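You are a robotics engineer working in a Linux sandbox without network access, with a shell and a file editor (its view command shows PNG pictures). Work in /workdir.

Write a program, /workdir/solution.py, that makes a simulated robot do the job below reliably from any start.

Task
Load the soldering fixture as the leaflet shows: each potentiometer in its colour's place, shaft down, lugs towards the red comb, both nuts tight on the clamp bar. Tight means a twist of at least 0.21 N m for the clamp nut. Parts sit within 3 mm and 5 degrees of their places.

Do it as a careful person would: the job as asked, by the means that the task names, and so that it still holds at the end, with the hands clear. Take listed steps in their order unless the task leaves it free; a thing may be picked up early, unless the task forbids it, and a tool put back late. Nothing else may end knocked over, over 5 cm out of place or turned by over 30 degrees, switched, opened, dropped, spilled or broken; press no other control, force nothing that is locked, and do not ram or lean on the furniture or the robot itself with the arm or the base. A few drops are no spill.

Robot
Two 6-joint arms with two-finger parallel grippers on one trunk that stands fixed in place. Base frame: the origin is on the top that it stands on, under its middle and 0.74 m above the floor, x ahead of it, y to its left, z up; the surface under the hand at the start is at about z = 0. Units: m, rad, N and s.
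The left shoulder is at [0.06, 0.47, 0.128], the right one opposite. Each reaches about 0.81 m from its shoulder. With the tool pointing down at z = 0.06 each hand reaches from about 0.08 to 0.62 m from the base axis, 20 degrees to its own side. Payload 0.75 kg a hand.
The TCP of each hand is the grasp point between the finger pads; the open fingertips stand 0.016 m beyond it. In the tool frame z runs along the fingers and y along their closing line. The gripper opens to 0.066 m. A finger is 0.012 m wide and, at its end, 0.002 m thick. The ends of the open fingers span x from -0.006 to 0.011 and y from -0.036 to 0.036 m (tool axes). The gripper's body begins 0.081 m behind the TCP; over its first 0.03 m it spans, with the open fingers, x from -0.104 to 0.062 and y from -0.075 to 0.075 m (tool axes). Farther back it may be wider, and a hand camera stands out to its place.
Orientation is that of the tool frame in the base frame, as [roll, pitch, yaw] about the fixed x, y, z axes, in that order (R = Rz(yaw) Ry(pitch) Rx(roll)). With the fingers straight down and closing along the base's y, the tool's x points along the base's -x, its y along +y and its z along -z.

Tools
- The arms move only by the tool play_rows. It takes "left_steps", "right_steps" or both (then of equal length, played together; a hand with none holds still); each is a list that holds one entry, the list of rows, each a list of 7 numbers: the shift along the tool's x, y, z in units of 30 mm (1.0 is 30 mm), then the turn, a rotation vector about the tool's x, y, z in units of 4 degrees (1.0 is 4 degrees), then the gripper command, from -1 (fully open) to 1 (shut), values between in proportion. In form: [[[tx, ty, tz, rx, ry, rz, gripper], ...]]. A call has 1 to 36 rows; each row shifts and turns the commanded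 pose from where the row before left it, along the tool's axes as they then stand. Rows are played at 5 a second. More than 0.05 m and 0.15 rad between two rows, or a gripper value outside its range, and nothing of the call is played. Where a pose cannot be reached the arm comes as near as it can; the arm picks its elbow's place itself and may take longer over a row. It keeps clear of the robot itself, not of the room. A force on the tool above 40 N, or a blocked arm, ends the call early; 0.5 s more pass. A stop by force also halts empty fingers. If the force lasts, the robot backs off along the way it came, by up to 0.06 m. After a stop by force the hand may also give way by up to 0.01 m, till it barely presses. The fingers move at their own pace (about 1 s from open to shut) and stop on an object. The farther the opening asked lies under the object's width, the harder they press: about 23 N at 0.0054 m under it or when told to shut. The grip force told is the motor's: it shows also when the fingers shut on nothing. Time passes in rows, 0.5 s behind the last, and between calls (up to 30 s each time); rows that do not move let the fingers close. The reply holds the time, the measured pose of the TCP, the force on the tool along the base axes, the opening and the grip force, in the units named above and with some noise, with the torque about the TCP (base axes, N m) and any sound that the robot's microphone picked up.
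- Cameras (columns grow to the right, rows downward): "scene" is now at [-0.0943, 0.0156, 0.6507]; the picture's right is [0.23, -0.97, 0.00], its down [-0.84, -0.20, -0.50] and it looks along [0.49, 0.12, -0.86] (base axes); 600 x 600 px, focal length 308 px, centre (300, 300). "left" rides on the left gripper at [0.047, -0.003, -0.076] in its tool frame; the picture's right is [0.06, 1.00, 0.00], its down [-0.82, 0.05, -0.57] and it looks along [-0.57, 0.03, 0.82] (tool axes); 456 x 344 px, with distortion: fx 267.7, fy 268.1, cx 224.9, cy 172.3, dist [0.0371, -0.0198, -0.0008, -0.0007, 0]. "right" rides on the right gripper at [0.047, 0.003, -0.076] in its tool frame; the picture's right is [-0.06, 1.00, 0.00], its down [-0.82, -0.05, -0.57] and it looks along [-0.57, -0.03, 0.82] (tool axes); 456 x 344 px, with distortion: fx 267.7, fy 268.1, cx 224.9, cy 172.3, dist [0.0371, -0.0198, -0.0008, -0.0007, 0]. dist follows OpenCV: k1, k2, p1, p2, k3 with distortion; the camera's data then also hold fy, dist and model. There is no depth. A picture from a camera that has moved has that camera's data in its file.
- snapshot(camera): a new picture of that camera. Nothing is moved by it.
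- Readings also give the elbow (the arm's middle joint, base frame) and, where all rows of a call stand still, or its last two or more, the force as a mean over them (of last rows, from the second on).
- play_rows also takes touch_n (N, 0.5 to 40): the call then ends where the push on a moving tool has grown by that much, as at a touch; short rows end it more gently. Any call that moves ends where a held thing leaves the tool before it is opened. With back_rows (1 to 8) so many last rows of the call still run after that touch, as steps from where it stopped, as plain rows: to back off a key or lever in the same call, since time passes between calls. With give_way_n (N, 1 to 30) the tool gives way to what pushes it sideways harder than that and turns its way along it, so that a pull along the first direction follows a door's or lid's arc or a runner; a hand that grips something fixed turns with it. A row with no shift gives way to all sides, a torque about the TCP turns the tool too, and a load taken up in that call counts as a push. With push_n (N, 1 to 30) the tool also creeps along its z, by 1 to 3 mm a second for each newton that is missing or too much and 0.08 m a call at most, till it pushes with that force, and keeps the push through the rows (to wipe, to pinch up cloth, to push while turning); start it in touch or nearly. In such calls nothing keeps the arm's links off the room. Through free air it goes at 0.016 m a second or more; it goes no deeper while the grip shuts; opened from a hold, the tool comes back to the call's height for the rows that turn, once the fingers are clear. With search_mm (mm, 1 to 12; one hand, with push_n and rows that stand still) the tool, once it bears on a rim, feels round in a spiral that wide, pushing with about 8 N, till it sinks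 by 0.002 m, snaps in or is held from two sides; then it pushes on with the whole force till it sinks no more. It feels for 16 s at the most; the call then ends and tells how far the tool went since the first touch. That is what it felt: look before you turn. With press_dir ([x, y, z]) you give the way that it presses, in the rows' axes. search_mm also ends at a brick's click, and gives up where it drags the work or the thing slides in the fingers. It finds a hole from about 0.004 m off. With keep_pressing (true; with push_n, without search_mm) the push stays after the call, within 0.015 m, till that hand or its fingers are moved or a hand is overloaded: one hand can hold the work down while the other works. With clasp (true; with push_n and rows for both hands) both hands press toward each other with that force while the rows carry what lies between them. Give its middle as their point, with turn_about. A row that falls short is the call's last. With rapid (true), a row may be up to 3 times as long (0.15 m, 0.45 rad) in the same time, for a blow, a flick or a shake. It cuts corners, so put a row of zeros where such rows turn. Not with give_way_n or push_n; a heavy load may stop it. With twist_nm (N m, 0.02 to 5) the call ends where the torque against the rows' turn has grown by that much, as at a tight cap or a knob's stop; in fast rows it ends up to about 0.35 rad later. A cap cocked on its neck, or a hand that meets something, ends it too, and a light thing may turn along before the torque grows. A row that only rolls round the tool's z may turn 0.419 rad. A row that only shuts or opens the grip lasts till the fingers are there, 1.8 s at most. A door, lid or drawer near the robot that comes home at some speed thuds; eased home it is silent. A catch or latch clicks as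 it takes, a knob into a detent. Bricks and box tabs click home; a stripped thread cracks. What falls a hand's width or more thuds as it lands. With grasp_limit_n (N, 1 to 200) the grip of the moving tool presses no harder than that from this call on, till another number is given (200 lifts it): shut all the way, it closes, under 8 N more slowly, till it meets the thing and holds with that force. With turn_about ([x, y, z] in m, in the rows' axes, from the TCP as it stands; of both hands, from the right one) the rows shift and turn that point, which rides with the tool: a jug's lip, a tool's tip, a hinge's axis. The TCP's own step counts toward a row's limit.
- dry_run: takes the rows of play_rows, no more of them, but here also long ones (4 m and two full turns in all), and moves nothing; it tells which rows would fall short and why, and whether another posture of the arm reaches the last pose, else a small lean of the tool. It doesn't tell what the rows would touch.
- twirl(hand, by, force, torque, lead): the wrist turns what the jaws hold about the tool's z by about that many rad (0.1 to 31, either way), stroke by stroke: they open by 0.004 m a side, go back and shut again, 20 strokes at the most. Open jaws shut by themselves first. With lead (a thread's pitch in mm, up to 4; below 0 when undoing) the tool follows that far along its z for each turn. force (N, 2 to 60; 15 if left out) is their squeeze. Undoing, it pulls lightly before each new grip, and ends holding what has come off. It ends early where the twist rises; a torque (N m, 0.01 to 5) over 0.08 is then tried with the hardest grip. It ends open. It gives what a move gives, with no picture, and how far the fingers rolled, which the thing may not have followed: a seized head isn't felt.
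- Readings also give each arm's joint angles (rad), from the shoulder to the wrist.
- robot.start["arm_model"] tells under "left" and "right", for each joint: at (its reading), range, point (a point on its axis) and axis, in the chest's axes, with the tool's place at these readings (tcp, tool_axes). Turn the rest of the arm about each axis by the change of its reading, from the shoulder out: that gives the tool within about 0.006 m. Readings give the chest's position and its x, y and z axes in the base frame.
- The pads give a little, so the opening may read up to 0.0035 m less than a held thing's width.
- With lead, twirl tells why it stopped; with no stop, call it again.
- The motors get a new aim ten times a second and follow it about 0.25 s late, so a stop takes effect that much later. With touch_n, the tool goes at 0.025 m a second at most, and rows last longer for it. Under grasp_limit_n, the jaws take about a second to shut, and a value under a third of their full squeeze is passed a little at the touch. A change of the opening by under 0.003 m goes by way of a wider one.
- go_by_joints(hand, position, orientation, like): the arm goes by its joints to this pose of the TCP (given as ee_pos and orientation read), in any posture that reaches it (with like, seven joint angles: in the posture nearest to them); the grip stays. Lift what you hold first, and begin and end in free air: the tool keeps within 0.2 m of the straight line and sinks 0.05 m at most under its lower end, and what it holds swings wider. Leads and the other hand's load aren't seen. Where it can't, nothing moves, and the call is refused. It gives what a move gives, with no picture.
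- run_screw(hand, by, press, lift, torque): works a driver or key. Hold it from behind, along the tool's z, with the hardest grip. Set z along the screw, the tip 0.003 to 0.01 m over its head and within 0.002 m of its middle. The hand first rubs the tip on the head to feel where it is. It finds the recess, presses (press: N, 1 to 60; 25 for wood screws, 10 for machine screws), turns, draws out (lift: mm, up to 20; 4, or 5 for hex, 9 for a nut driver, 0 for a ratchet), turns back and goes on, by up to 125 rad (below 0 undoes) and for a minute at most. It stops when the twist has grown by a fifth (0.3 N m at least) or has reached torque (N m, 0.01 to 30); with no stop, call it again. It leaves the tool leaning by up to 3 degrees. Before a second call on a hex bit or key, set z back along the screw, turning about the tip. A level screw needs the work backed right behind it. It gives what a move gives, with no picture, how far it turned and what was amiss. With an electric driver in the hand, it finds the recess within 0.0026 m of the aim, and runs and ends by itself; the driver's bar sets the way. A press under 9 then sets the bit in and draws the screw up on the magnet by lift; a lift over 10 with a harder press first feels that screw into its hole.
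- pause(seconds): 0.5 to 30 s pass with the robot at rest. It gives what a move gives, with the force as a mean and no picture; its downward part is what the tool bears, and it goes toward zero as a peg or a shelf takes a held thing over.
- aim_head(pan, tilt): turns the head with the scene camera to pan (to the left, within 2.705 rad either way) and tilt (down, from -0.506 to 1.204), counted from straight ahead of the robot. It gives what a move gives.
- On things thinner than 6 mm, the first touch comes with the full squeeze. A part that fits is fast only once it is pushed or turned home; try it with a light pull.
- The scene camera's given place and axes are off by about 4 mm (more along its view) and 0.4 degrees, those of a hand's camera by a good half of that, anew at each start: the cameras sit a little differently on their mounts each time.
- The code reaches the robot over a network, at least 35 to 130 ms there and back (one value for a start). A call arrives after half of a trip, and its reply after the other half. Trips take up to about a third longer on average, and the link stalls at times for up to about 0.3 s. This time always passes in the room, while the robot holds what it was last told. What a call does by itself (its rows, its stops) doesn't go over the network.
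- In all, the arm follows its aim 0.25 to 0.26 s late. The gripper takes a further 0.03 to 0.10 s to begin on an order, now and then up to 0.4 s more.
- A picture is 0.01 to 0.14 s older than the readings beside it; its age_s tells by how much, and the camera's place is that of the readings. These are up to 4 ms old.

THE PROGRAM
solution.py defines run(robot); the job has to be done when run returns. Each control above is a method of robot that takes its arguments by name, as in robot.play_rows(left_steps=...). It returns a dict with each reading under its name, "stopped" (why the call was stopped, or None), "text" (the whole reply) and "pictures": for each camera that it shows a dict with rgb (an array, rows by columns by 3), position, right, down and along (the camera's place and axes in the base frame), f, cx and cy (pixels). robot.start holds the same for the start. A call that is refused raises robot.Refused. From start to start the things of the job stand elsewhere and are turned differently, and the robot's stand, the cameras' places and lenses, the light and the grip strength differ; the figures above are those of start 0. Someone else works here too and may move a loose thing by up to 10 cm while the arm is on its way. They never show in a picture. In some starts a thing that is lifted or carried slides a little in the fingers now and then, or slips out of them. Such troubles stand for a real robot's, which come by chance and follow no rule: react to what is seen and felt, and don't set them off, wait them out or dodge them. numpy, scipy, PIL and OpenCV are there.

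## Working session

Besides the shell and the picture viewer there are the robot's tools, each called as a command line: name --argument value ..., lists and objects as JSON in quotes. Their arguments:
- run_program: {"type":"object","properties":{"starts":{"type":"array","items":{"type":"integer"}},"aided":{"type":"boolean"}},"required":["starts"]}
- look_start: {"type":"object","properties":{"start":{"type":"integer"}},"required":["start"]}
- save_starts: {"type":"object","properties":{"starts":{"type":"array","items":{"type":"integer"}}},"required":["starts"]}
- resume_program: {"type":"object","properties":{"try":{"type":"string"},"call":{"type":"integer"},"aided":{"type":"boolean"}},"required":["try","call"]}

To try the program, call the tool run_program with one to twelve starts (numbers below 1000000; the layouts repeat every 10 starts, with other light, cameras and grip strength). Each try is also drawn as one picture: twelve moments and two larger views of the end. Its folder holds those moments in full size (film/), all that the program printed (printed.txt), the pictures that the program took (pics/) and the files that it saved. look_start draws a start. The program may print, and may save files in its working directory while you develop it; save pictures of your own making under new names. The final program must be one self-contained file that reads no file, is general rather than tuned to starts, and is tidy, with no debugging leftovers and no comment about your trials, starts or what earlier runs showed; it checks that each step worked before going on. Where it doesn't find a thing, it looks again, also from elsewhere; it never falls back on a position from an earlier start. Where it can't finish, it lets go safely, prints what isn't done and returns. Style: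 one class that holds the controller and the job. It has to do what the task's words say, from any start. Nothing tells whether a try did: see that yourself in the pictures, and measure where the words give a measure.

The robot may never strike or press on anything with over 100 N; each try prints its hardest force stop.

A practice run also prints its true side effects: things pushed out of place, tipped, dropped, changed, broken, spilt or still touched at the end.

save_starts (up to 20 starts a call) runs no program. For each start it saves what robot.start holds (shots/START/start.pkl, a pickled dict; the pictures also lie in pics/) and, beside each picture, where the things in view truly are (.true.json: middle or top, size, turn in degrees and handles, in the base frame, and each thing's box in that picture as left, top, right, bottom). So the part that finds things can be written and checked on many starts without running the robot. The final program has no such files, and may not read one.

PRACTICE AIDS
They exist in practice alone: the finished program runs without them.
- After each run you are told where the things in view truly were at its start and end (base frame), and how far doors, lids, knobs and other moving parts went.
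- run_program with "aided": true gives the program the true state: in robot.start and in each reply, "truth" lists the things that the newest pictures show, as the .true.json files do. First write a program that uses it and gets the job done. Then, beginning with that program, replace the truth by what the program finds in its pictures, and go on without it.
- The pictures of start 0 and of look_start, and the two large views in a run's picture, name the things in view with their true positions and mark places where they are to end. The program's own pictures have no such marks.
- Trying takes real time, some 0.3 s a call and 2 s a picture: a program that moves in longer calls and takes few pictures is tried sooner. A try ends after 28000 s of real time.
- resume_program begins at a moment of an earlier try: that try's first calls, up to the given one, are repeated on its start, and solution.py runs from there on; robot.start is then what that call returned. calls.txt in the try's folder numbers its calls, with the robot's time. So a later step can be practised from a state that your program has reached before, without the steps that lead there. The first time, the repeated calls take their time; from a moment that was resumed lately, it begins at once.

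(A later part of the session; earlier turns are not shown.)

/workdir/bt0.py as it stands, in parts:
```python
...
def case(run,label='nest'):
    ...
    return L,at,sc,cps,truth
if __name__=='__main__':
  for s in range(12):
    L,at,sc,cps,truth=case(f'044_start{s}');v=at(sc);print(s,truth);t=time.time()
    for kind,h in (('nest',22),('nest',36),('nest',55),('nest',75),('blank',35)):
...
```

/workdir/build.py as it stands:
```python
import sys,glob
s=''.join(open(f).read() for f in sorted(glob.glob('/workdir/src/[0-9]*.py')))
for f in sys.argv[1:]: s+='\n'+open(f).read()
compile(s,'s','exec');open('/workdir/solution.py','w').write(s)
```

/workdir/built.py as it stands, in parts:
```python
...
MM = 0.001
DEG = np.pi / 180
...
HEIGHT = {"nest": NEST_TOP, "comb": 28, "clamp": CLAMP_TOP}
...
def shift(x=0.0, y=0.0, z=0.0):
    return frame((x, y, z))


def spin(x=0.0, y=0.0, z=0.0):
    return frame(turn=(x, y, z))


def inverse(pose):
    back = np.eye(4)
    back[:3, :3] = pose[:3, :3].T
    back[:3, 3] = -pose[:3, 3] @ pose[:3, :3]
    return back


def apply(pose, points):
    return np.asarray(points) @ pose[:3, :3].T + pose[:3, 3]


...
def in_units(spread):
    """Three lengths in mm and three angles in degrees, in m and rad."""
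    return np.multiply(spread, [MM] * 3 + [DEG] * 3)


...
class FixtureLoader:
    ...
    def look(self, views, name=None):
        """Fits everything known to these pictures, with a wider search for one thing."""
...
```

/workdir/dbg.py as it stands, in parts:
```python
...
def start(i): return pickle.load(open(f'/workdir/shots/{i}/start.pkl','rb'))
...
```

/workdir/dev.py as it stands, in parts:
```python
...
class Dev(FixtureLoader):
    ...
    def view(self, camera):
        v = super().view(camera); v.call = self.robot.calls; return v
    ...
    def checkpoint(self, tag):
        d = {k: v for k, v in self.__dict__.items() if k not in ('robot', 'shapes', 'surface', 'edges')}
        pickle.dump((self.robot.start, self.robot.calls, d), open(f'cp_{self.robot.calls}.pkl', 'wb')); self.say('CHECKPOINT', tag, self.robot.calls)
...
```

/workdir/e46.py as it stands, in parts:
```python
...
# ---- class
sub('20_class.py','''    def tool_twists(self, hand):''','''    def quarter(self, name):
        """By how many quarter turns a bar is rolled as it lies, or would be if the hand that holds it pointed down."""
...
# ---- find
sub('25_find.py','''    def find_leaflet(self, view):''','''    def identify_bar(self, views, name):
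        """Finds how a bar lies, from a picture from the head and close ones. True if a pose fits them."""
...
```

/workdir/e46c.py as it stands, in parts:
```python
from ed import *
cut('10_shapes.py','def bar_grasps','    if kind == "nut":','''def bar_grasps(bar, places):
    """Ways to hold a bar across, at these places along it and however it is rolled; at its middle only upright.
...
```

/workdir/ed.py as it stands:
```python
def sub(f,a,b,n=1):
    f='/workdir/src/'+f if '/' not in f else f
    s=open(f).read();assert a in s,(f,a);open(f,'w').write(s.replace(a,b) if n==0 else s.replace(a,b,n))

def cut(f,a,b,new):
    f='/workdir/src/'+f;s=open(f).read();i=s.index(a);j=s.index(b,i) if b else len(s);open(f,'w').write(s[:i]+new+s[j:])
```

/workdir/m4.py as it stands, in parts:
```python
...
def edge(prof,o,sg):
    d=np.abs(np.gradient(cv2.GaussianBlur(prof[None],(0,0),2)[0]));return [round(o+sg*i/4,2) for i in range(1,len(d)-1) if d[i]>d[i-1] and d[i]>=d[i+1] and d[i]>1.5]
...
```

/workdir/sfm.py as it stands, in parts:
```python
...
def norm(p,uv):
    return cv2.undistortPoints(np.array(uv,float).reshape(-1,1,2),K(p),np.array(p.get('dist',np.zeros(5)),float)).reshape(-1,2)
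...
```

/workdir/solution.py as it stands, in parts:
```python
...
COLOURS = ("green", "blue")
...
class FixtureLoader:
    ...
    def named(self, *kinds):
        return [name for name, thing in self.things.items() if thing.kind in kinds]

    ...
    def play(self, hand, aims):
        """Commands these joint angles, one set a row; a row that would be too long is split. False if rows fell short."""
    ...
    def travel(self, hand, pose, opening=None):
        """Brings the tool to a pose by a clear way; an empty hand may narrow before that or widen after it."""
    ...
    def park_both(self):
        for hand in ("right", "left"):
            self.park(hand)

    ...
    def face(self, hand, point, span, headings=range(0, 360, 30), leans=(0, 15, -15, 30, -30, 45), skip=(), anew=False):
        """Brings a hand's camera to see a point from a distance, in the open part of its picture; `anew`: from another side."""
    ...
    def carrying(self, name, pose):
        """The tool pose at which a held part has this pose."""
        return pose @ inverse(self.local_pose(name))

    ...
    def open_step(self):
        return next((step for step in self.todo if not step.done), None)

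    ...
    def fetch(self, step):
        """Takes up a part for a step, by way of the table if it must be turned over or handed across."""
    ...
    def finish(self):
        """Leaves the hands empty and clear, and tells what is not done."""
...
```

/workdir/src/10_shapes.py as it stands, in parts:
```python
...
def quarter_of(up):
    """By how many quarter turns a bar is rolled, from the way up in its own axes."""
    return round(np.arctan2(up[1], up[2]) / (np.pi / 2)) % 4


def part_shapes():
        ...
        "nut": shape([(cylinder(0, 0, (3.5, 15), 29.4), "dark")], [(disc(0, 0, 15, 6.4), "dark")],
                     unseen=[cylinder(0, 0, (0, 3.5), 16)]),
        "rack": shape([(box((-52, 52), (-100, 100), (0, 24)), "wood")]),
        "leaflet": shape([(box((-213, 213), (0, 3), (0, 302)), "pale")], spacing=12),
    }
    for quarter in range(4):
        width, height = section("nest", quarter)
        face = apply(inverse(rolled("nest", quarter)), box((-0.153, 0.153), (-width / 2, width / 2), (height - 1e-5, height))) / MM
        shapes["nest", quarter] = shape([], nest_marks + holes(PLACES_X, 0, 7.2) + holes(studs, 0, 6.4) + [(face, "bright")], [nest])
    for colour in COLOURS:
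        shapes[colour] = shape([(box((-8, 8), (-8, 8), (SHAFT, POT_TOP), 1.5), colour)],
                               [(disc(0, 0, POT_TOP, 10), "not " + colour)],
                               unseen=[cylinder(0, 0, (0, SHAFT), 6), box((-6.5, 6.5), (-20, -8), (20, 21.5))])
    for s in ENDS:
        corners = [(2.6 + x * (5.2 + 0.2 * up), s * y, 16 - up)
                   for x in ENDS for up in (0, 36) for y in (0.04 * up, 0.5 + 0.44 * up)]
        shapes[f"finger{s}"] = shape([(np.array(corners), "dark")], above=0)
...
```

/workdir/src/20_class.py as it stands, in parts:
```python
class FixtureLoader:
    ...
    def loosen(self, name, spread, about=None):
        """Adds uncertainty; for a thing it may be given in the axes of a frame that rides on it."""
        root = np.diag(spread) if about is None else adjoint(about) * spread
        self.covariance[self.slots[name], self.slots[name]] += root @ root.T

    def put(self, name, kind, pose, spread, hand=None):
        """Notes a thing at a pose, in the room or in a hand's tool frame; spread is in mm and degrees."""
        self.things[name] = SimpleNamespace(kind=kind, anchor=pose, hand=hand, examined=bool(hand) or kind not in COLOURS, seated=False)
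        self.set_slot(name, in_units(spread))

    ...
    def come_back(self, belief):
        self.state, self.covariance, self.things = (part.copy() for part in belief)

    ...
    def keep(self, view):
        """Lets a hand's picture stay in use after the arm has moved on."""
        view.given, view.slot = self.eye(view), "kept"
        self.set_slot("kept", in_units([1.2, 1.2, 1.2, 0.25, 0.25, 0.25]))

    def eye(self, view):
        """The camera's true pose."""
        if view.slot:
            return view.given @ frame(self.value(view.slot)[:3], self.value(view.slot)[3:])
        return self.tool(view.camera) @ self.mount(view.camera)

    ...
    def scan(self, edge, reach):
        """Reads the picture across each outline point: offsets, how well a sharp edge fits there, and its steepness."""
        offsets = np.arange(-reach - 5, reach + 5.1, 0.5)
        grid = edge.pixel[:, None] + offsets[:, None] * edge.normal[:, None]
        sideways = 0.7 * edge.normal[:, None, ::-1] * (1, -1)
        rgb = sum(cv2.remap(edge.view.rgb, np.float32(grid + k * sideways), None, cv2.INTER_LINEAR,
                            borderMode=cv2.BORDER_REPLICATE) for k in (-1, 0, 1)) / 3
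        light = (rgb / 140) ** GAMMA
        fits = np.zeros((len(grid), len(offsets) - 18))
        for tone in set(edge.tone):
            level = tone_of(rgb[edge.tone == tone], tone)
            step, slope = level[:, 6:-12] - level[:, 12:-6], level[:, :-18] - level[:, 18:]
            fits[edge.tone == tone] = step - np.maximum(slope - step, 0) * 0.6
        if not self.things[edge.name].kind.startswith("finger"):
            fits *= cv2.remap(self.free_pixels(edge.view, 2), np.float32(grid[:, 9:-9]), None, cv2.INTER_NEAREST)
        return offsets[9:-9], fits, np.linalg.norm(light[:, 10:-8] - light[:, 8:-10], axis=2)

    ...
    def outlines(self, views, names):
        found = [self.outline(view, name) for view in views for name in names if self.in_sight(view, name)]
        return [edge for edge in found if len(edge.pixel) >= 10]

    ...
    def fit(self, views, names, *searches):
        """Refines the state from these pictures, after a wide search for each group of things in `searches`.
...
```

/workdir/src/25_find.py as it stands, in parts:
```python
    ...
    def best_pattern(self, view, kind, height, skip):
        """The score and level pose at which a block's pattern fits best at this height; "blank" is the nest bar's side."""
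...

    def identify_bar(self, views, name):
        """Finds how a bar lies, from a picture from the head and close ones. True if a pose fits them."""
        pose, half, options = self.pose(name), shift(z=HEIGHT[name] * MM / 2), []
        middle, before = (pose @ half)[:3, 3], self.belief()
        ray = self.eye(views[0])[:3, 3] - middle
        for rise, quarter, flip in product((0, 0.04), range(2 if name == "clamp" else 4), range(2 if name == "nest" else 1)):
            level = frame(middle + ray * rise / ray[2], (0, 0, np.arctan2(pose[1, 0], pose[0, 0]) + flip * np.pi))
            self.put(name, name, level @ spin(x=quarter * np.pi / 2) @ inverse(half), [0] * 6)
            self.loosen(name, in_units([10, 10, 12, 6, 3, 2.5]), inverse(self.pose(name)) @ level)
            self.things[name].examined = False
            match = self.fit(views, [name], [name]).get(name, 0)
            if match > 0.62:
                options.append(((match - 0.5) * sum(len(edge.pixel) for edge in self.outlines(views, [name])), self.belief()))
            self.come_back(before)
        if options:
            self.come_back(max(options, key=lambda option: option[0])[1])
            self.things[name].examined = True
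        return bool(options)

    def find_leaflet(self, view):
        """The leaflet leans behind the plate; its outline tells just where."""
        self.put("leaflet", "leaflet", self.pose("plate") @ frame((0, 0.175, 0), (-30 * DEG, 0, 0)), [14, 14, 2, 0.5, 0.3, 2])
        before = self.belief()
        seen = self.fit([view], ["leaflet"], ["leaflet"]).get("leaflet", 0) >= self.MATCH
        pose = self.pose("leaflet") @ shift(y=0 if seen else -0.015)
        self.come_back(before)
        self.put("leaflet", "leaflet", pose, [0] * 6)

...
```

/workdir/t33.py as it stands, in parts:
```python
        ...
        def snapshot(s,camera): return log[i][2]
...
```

View /workdir/tmp.jpg

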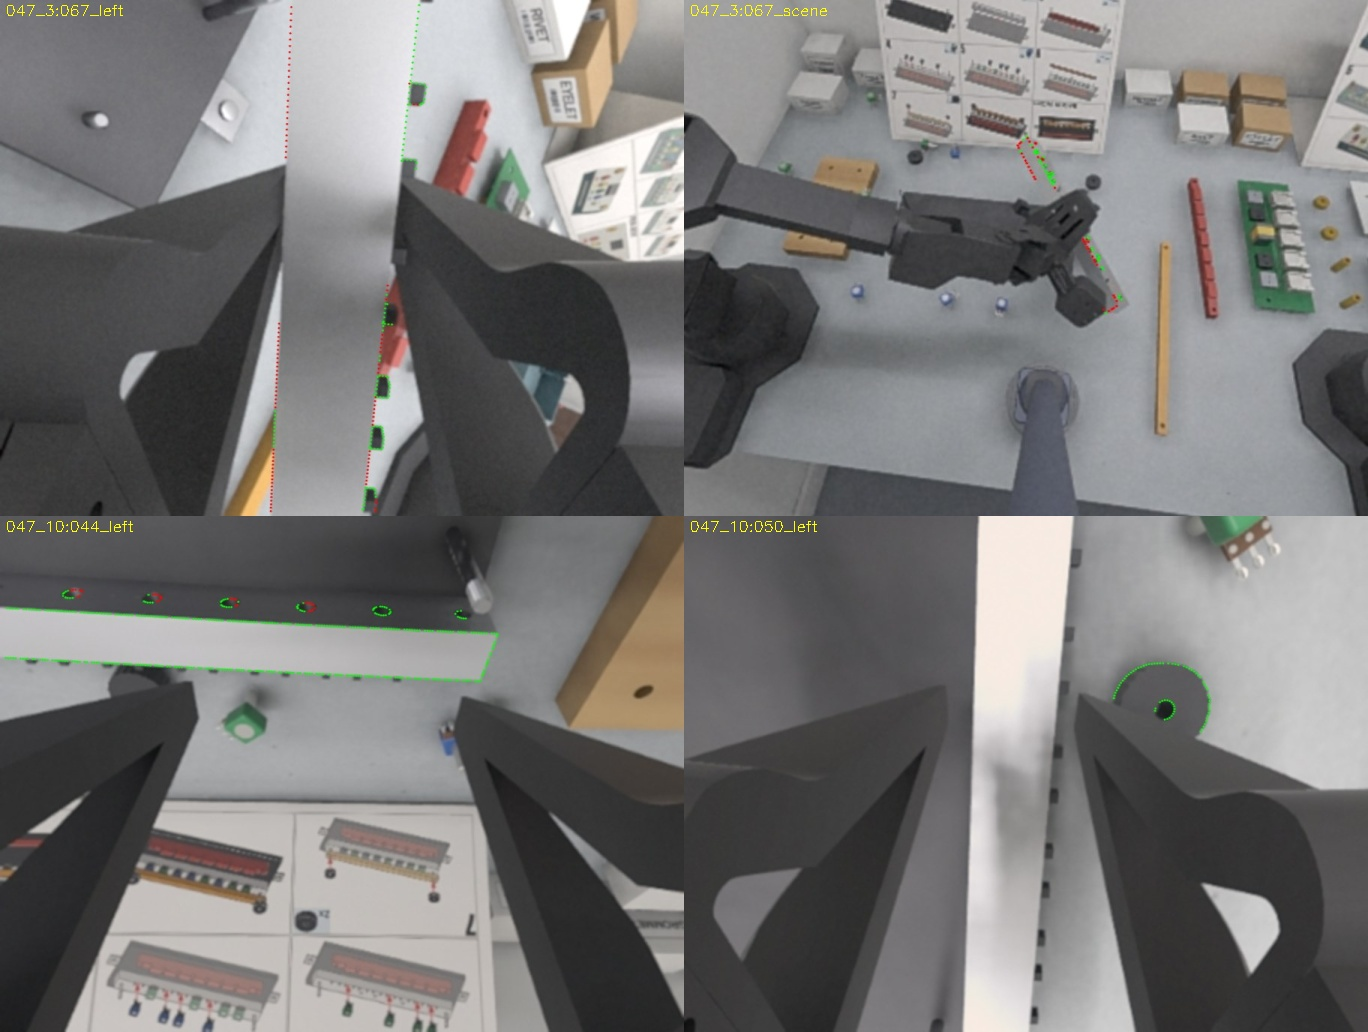

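```bash
cd /workdir && cat > e48.py <<'EOF'
from ed import *
sub('20_class.py','''            fits[edge.tone == tone] = step - np.maximum(slope - step, 0) * 0.6
''','''            if tone == "shiny":
                step, slope = np.where(step < 0, -0.8, 1) * [step, slope]
            fits[edge.tone == tone] = step - np.maximum(slope - step, 0) * 0.6
''')
sub('10_shapes.py','"bright"','"shiny"',0)
sub('25_find.py','"bright"','"shiny"',0)
cut('25_find.py','    def identify_bar','    def find_leaflet','''    def fit_bar(self, views, name, pose, spread):
        """Fits a bar in each roll and way round that looks much like this pose; yields merit and belief where it matches."""
        before, half = self.belief(), shift(z=HEIGHT[name] * MM / 2)
        upright = pose @ half @ spin(x=-quarter_of(pose[2, :3]) * np.pi / 2)
        for quarter, flip in product(range(2 if name == "clamp" else 4), range(2 if name == "nest" else 1)):
            self.put(name, name, upright @ spin(z=flip * np.pi) @ spin(x=quarter * np.pi / 2) @ inverse(half), [0] * 6)
            self.loosen(name, in_units(spread), inverse(self.pose(name)) @ upright)
            self.things[name].examined = False
            if (match := self.fit(views, [name], [name]).get(name, 0)) >= self.MATCH:
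                yield (match - 0.5) * sum(len(edge.pixel) for edge in self.outlines(views, [name])), self.belief()
            self.come_back(before)

    def identify_bar(self, views, name):
        """Finds how a bar lies, from a picture from the head and close ones. True if a pose fits them."""
        pose, before = self.pose(name), self.belief()
        ray = self.eye(views[0])[:3, 3] - pose[:3, 3]
        options = [option for rise in (0, 0.04)
                   for option in self.fit_bar(views, name, shift(*rise * ray / ray[2]) @ pose, [10, 10, 12, 6, 3, 2.5])]
        if not options:
            return False
        self.come_back(max(options, key=lambda option: option[0])[1])
        pose = self.pose(name)
        self.come_back(before)
        options += self.fit_bar(views, name, pose, [3, 2, 3, 4, 0.6, 0.4])
        merit, belief = max(options, key=lambda option: option[0])
        self.come_back(belief)
        self.things[name].examined = True
        return merit > 60

''')
EOF
python e48.py; cat > bt5.py <<'EOF'
exec(open('bt0.py').read().split("if __name__")[0])
def test(L,views,name):
    log=[];f=L.fit_bar
    def g(*a):
        for o in f(*a): log.append((round(o[0]),L.quarter(name),round(np.arctan2(L.pose(name)[1,0],L.pose(name)[0,0])/DEG)));yield o
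        log.append('|')
    L.fit_bar=g;t=time.time();r=L.identify_bar(views,name)
    print('   ',r,'q',L.quarter(name),apply(L.pose(name),(0,0,HEIGHT[name]*MM/2))*1e3,Rotation.from_matrix(L.pose(name)[:3,:3]).as_euler('xyz')/DEG,round(time.time()-t),'s')
    k=len(log)-1-log[-2::-1].index('|') if r else 0
    print('      wide',sorted([x for x in log[:k] if x!='|'])[::-1][:3],'narrow',sorted([x for x in log[k:] if x!='|'])[::-1][:3],flush=True)
for s in map(int,sys.argv[1:]):
    L,at,sc,cps,truth=case(f'044_start{s}');v=at(sc);print(s,truth)
    score,p=L.best_pattern(v,'blank',0.03,['plate']);L.put('nest','nest',p@shift(z=-0.022),[0]*6);L.things['nest'].examined=False
    views=[v]
    for c in cps:
        if len(views)>1: L.keep(views[-1])
        views.append(at(c));L.look(views[-1:])
    test(L,views,'nest')
EOF
export OMP_NUM_THREADS=1; (python bt5.py 1 2 3 4 5 6 > a.txt 2>&1 &  python bt5.py 7 8 9 10 11 > b.txt 2>&1; wait); cat a.txt b.txt
```

```text
1 ([0.301, 0.181, 0.069], -89.0, 6, [0.044, 0.094])
    True q 0 [300.62 187.1   67.69] [ -3.69  -4.42 -88.63] 4 s
      wide [(389, 0, -89), (316, 2, -89), (279, 2, 91)] narrow [(390, 0, -89), (315, 2, -89), (279, 2, 91)]
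2 ([0.239, 0.084, 0.025], -3.0, 0, [0.012, 0.037])
    True q 0 [238.55  85.22  23.37] [ 1.07  0.01 -2.44] 4 s
      wide [(396, 0, -2), (395, 0, -2), (324, 2, 178)] narrow [(395, 0, -2), (322, 2, 178), (298, 2, -2)]
3 ([0.21, 0.083, 0.023], 179.0, 172, [-0.003, 0.049])
    True q 2 [211.69  85.9   24.41] [-175.84    4.52  179.74] 4 s
      wide [(430, 2, 180), (401, 2, 0), (310, 2, 0)] narrow [(430, 2, 180), (402, 2, 0), (185, 0, 180)]
4 ([0.175, 0.058, 0.022], 114.0, 91, [0.0, 0.043])
    True q 1 [174.2   65.25  18.95] [ 85.65   3.47 113.71] 4 s
      wide [(274, 1, 114), (264, 1, 114)] narrow [(285, 1, 114), (62, 3, 114), (46, 3, -66)]
5 ([0.439, 0.13, 0.013], -91.0, 0, [0.0, 0.025])
    True q 0 [436.78 127.47  10.9 ] [ -0.34  -0.04 -90.39] 4 s
      wide [(500, 0, -90), (384, 2, -90), (340, 2, 90)] narrow [(500, 0, -90), (384, 2, -90), (340, 2, 90)]
6 ([0.294, 0.102, 0.025], -149.0, 0, [0.012, 0.037])
    True q 0 [294.04 105.36  23.42] [   1.81   -0.23 -149.3 ] 5 s
      wide [(544, 0, -149), (420, 2, -149), (401, 2, 31)] narrow [(544, 0, -149), (420, 2, -149), (402, 2, 31)]
7 ([0.171, 0.009, 0.013], 143.0, 0, [0.0, 0.025])
    True q 0 [180.46   9.55  10.73] [ -0.16   0.09 142.64] 4 s
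      wide [(462, 0, 143), (344, 2, 143), (341, 2, 143)] narrow [(462, 0, 143), (342, 2, 143), (328, 2, -37)]
8 ([0.22, 0.159, 0.025], -109.0, 0, [0.012, 0.037])
    True q 0 [217.24 155.32  23.04] [   0.31   -0.08 -108.95] 4 s
      wide [(498, 0, -109), (385, 2, -109), (348, 2, 71)] narrow [(501, 0, -109), (383, 2, -109), (348, 2, 71)]
9 ([0.22, 0.098, 0.022], -153.0, 4, [0.0, 0.044])
    True q 0 [215.93  89.41  20.95] [   3.1     3.33 -152.86] 5 s
      wide [(516, 0, -153), (394, 2, -153), (378, 2, 27)] narrow [(516, 0, -153), (394, 2, -153), (368, 2, 27)]
10 ([0.332, 0.132, 0.026], -97.0, 90, [0.012, 0.04])
    True q 3 [323.96 128.81  26.06] [-90.37  -0.13 -96.68] 4 s
      wide [(293, 3, -97), (292, 3, -97), (265, 1, 83)] narrow [(314, 3, -97), (198, 1, 83), (141, 3, 83)]
11 ([0.29, 0.128, 0.025], -96.0, 0, [0.012, 0.037])
    True q 0 [282.01 125.9   23.  ] [  0.89  -0.05 -96.06] 4 s
      wide [(465, 0, -96), (462, 0, -96), (372, 2, -96)] narrow [(465, 0, -96), (369, 2, -96), (363, 2, 84)]
```

```bash
cd /workdir && cat > drop3.py <<'EOF'
RESUME=None
def attempt(L,f,*a):
    try: f(*a); return True
    except (RuntimeError, L.robot.Refused) as e: print('trouble:',e); return False
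def nut_truth(L):
    t=L.robot.snapshot(camera='scene')['truth'];t=t['things'] if isinstance(t,dict) else t
    return [x for x in t if 'clamp nut' in x['name']]
def closeups(L,old):
    new=nut_truth(L);L.checkpoint('scene nut')
    moved=[x for x in new if all(np.linalg.norm(np.subtract(x['centre'],o['centre']))>0.004 for o in old)]
    print('FAULT NUT',[(x['centre'],x['yaw'],x['tilt']) for x in moved],len(new))
    for x in moved[:1]:
        for k in range(2):
            if attempt(L,lambda: L.face('left',np.array(x['centre']),0.145,skip=L.named(*COLOURS,'nut'),anew=bool(k))):
                L.look([L.view('left')]);L.checkpoint('close nut')
    L.park_both()
def experiment(L):
    rng=np.random.default_rng(int(abs(L.robot.start['pictures']['scene']['position'][0])*1e6))
    nuts=[s for s in L.todo if s.kind=='nut'];L.todo=L.todo[:2];Dev.inspect=lambda *k:[]
    L.faults={'nest':[rng.uniform(5,17)],'comb':[rng.uniform(3,14)]}
    attempt(L,L.work)
    if not L.open_step():
        L.setbacks=[];L.park_both()
        for step in nuts:
            old=nut_truth(L);L.faults={'nut':[rng.uniform(1.5,8)]}
            def go():
                name,seat=L.fetch(step);L.travel('left',L.carrying(name,shift(z=step.rise+0.014)@L.pose('nest')@seat))
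                for _ in range(9): L.play('left',[L.arms['left'].aim]*5)
            attempt(L,go);L.robot.slip=None;attempt(L,L.recover);attempt(L,closeups,L,old)
    L.finish()
EOF
python build.py dev.py drop3.py; python -c "
import ast;ast.parse(open('solution.py').read())"; python -m pyflakes solution.py 2>/dev/null | head; grep -n "truth" drop1.py | head -2
```

```text
6:    t=L.robot.snapshot(camera='scene')['truth'];t=t['things'] if isinstance(t,dict) else t;t=[x for x in t if label in x['name']]
```

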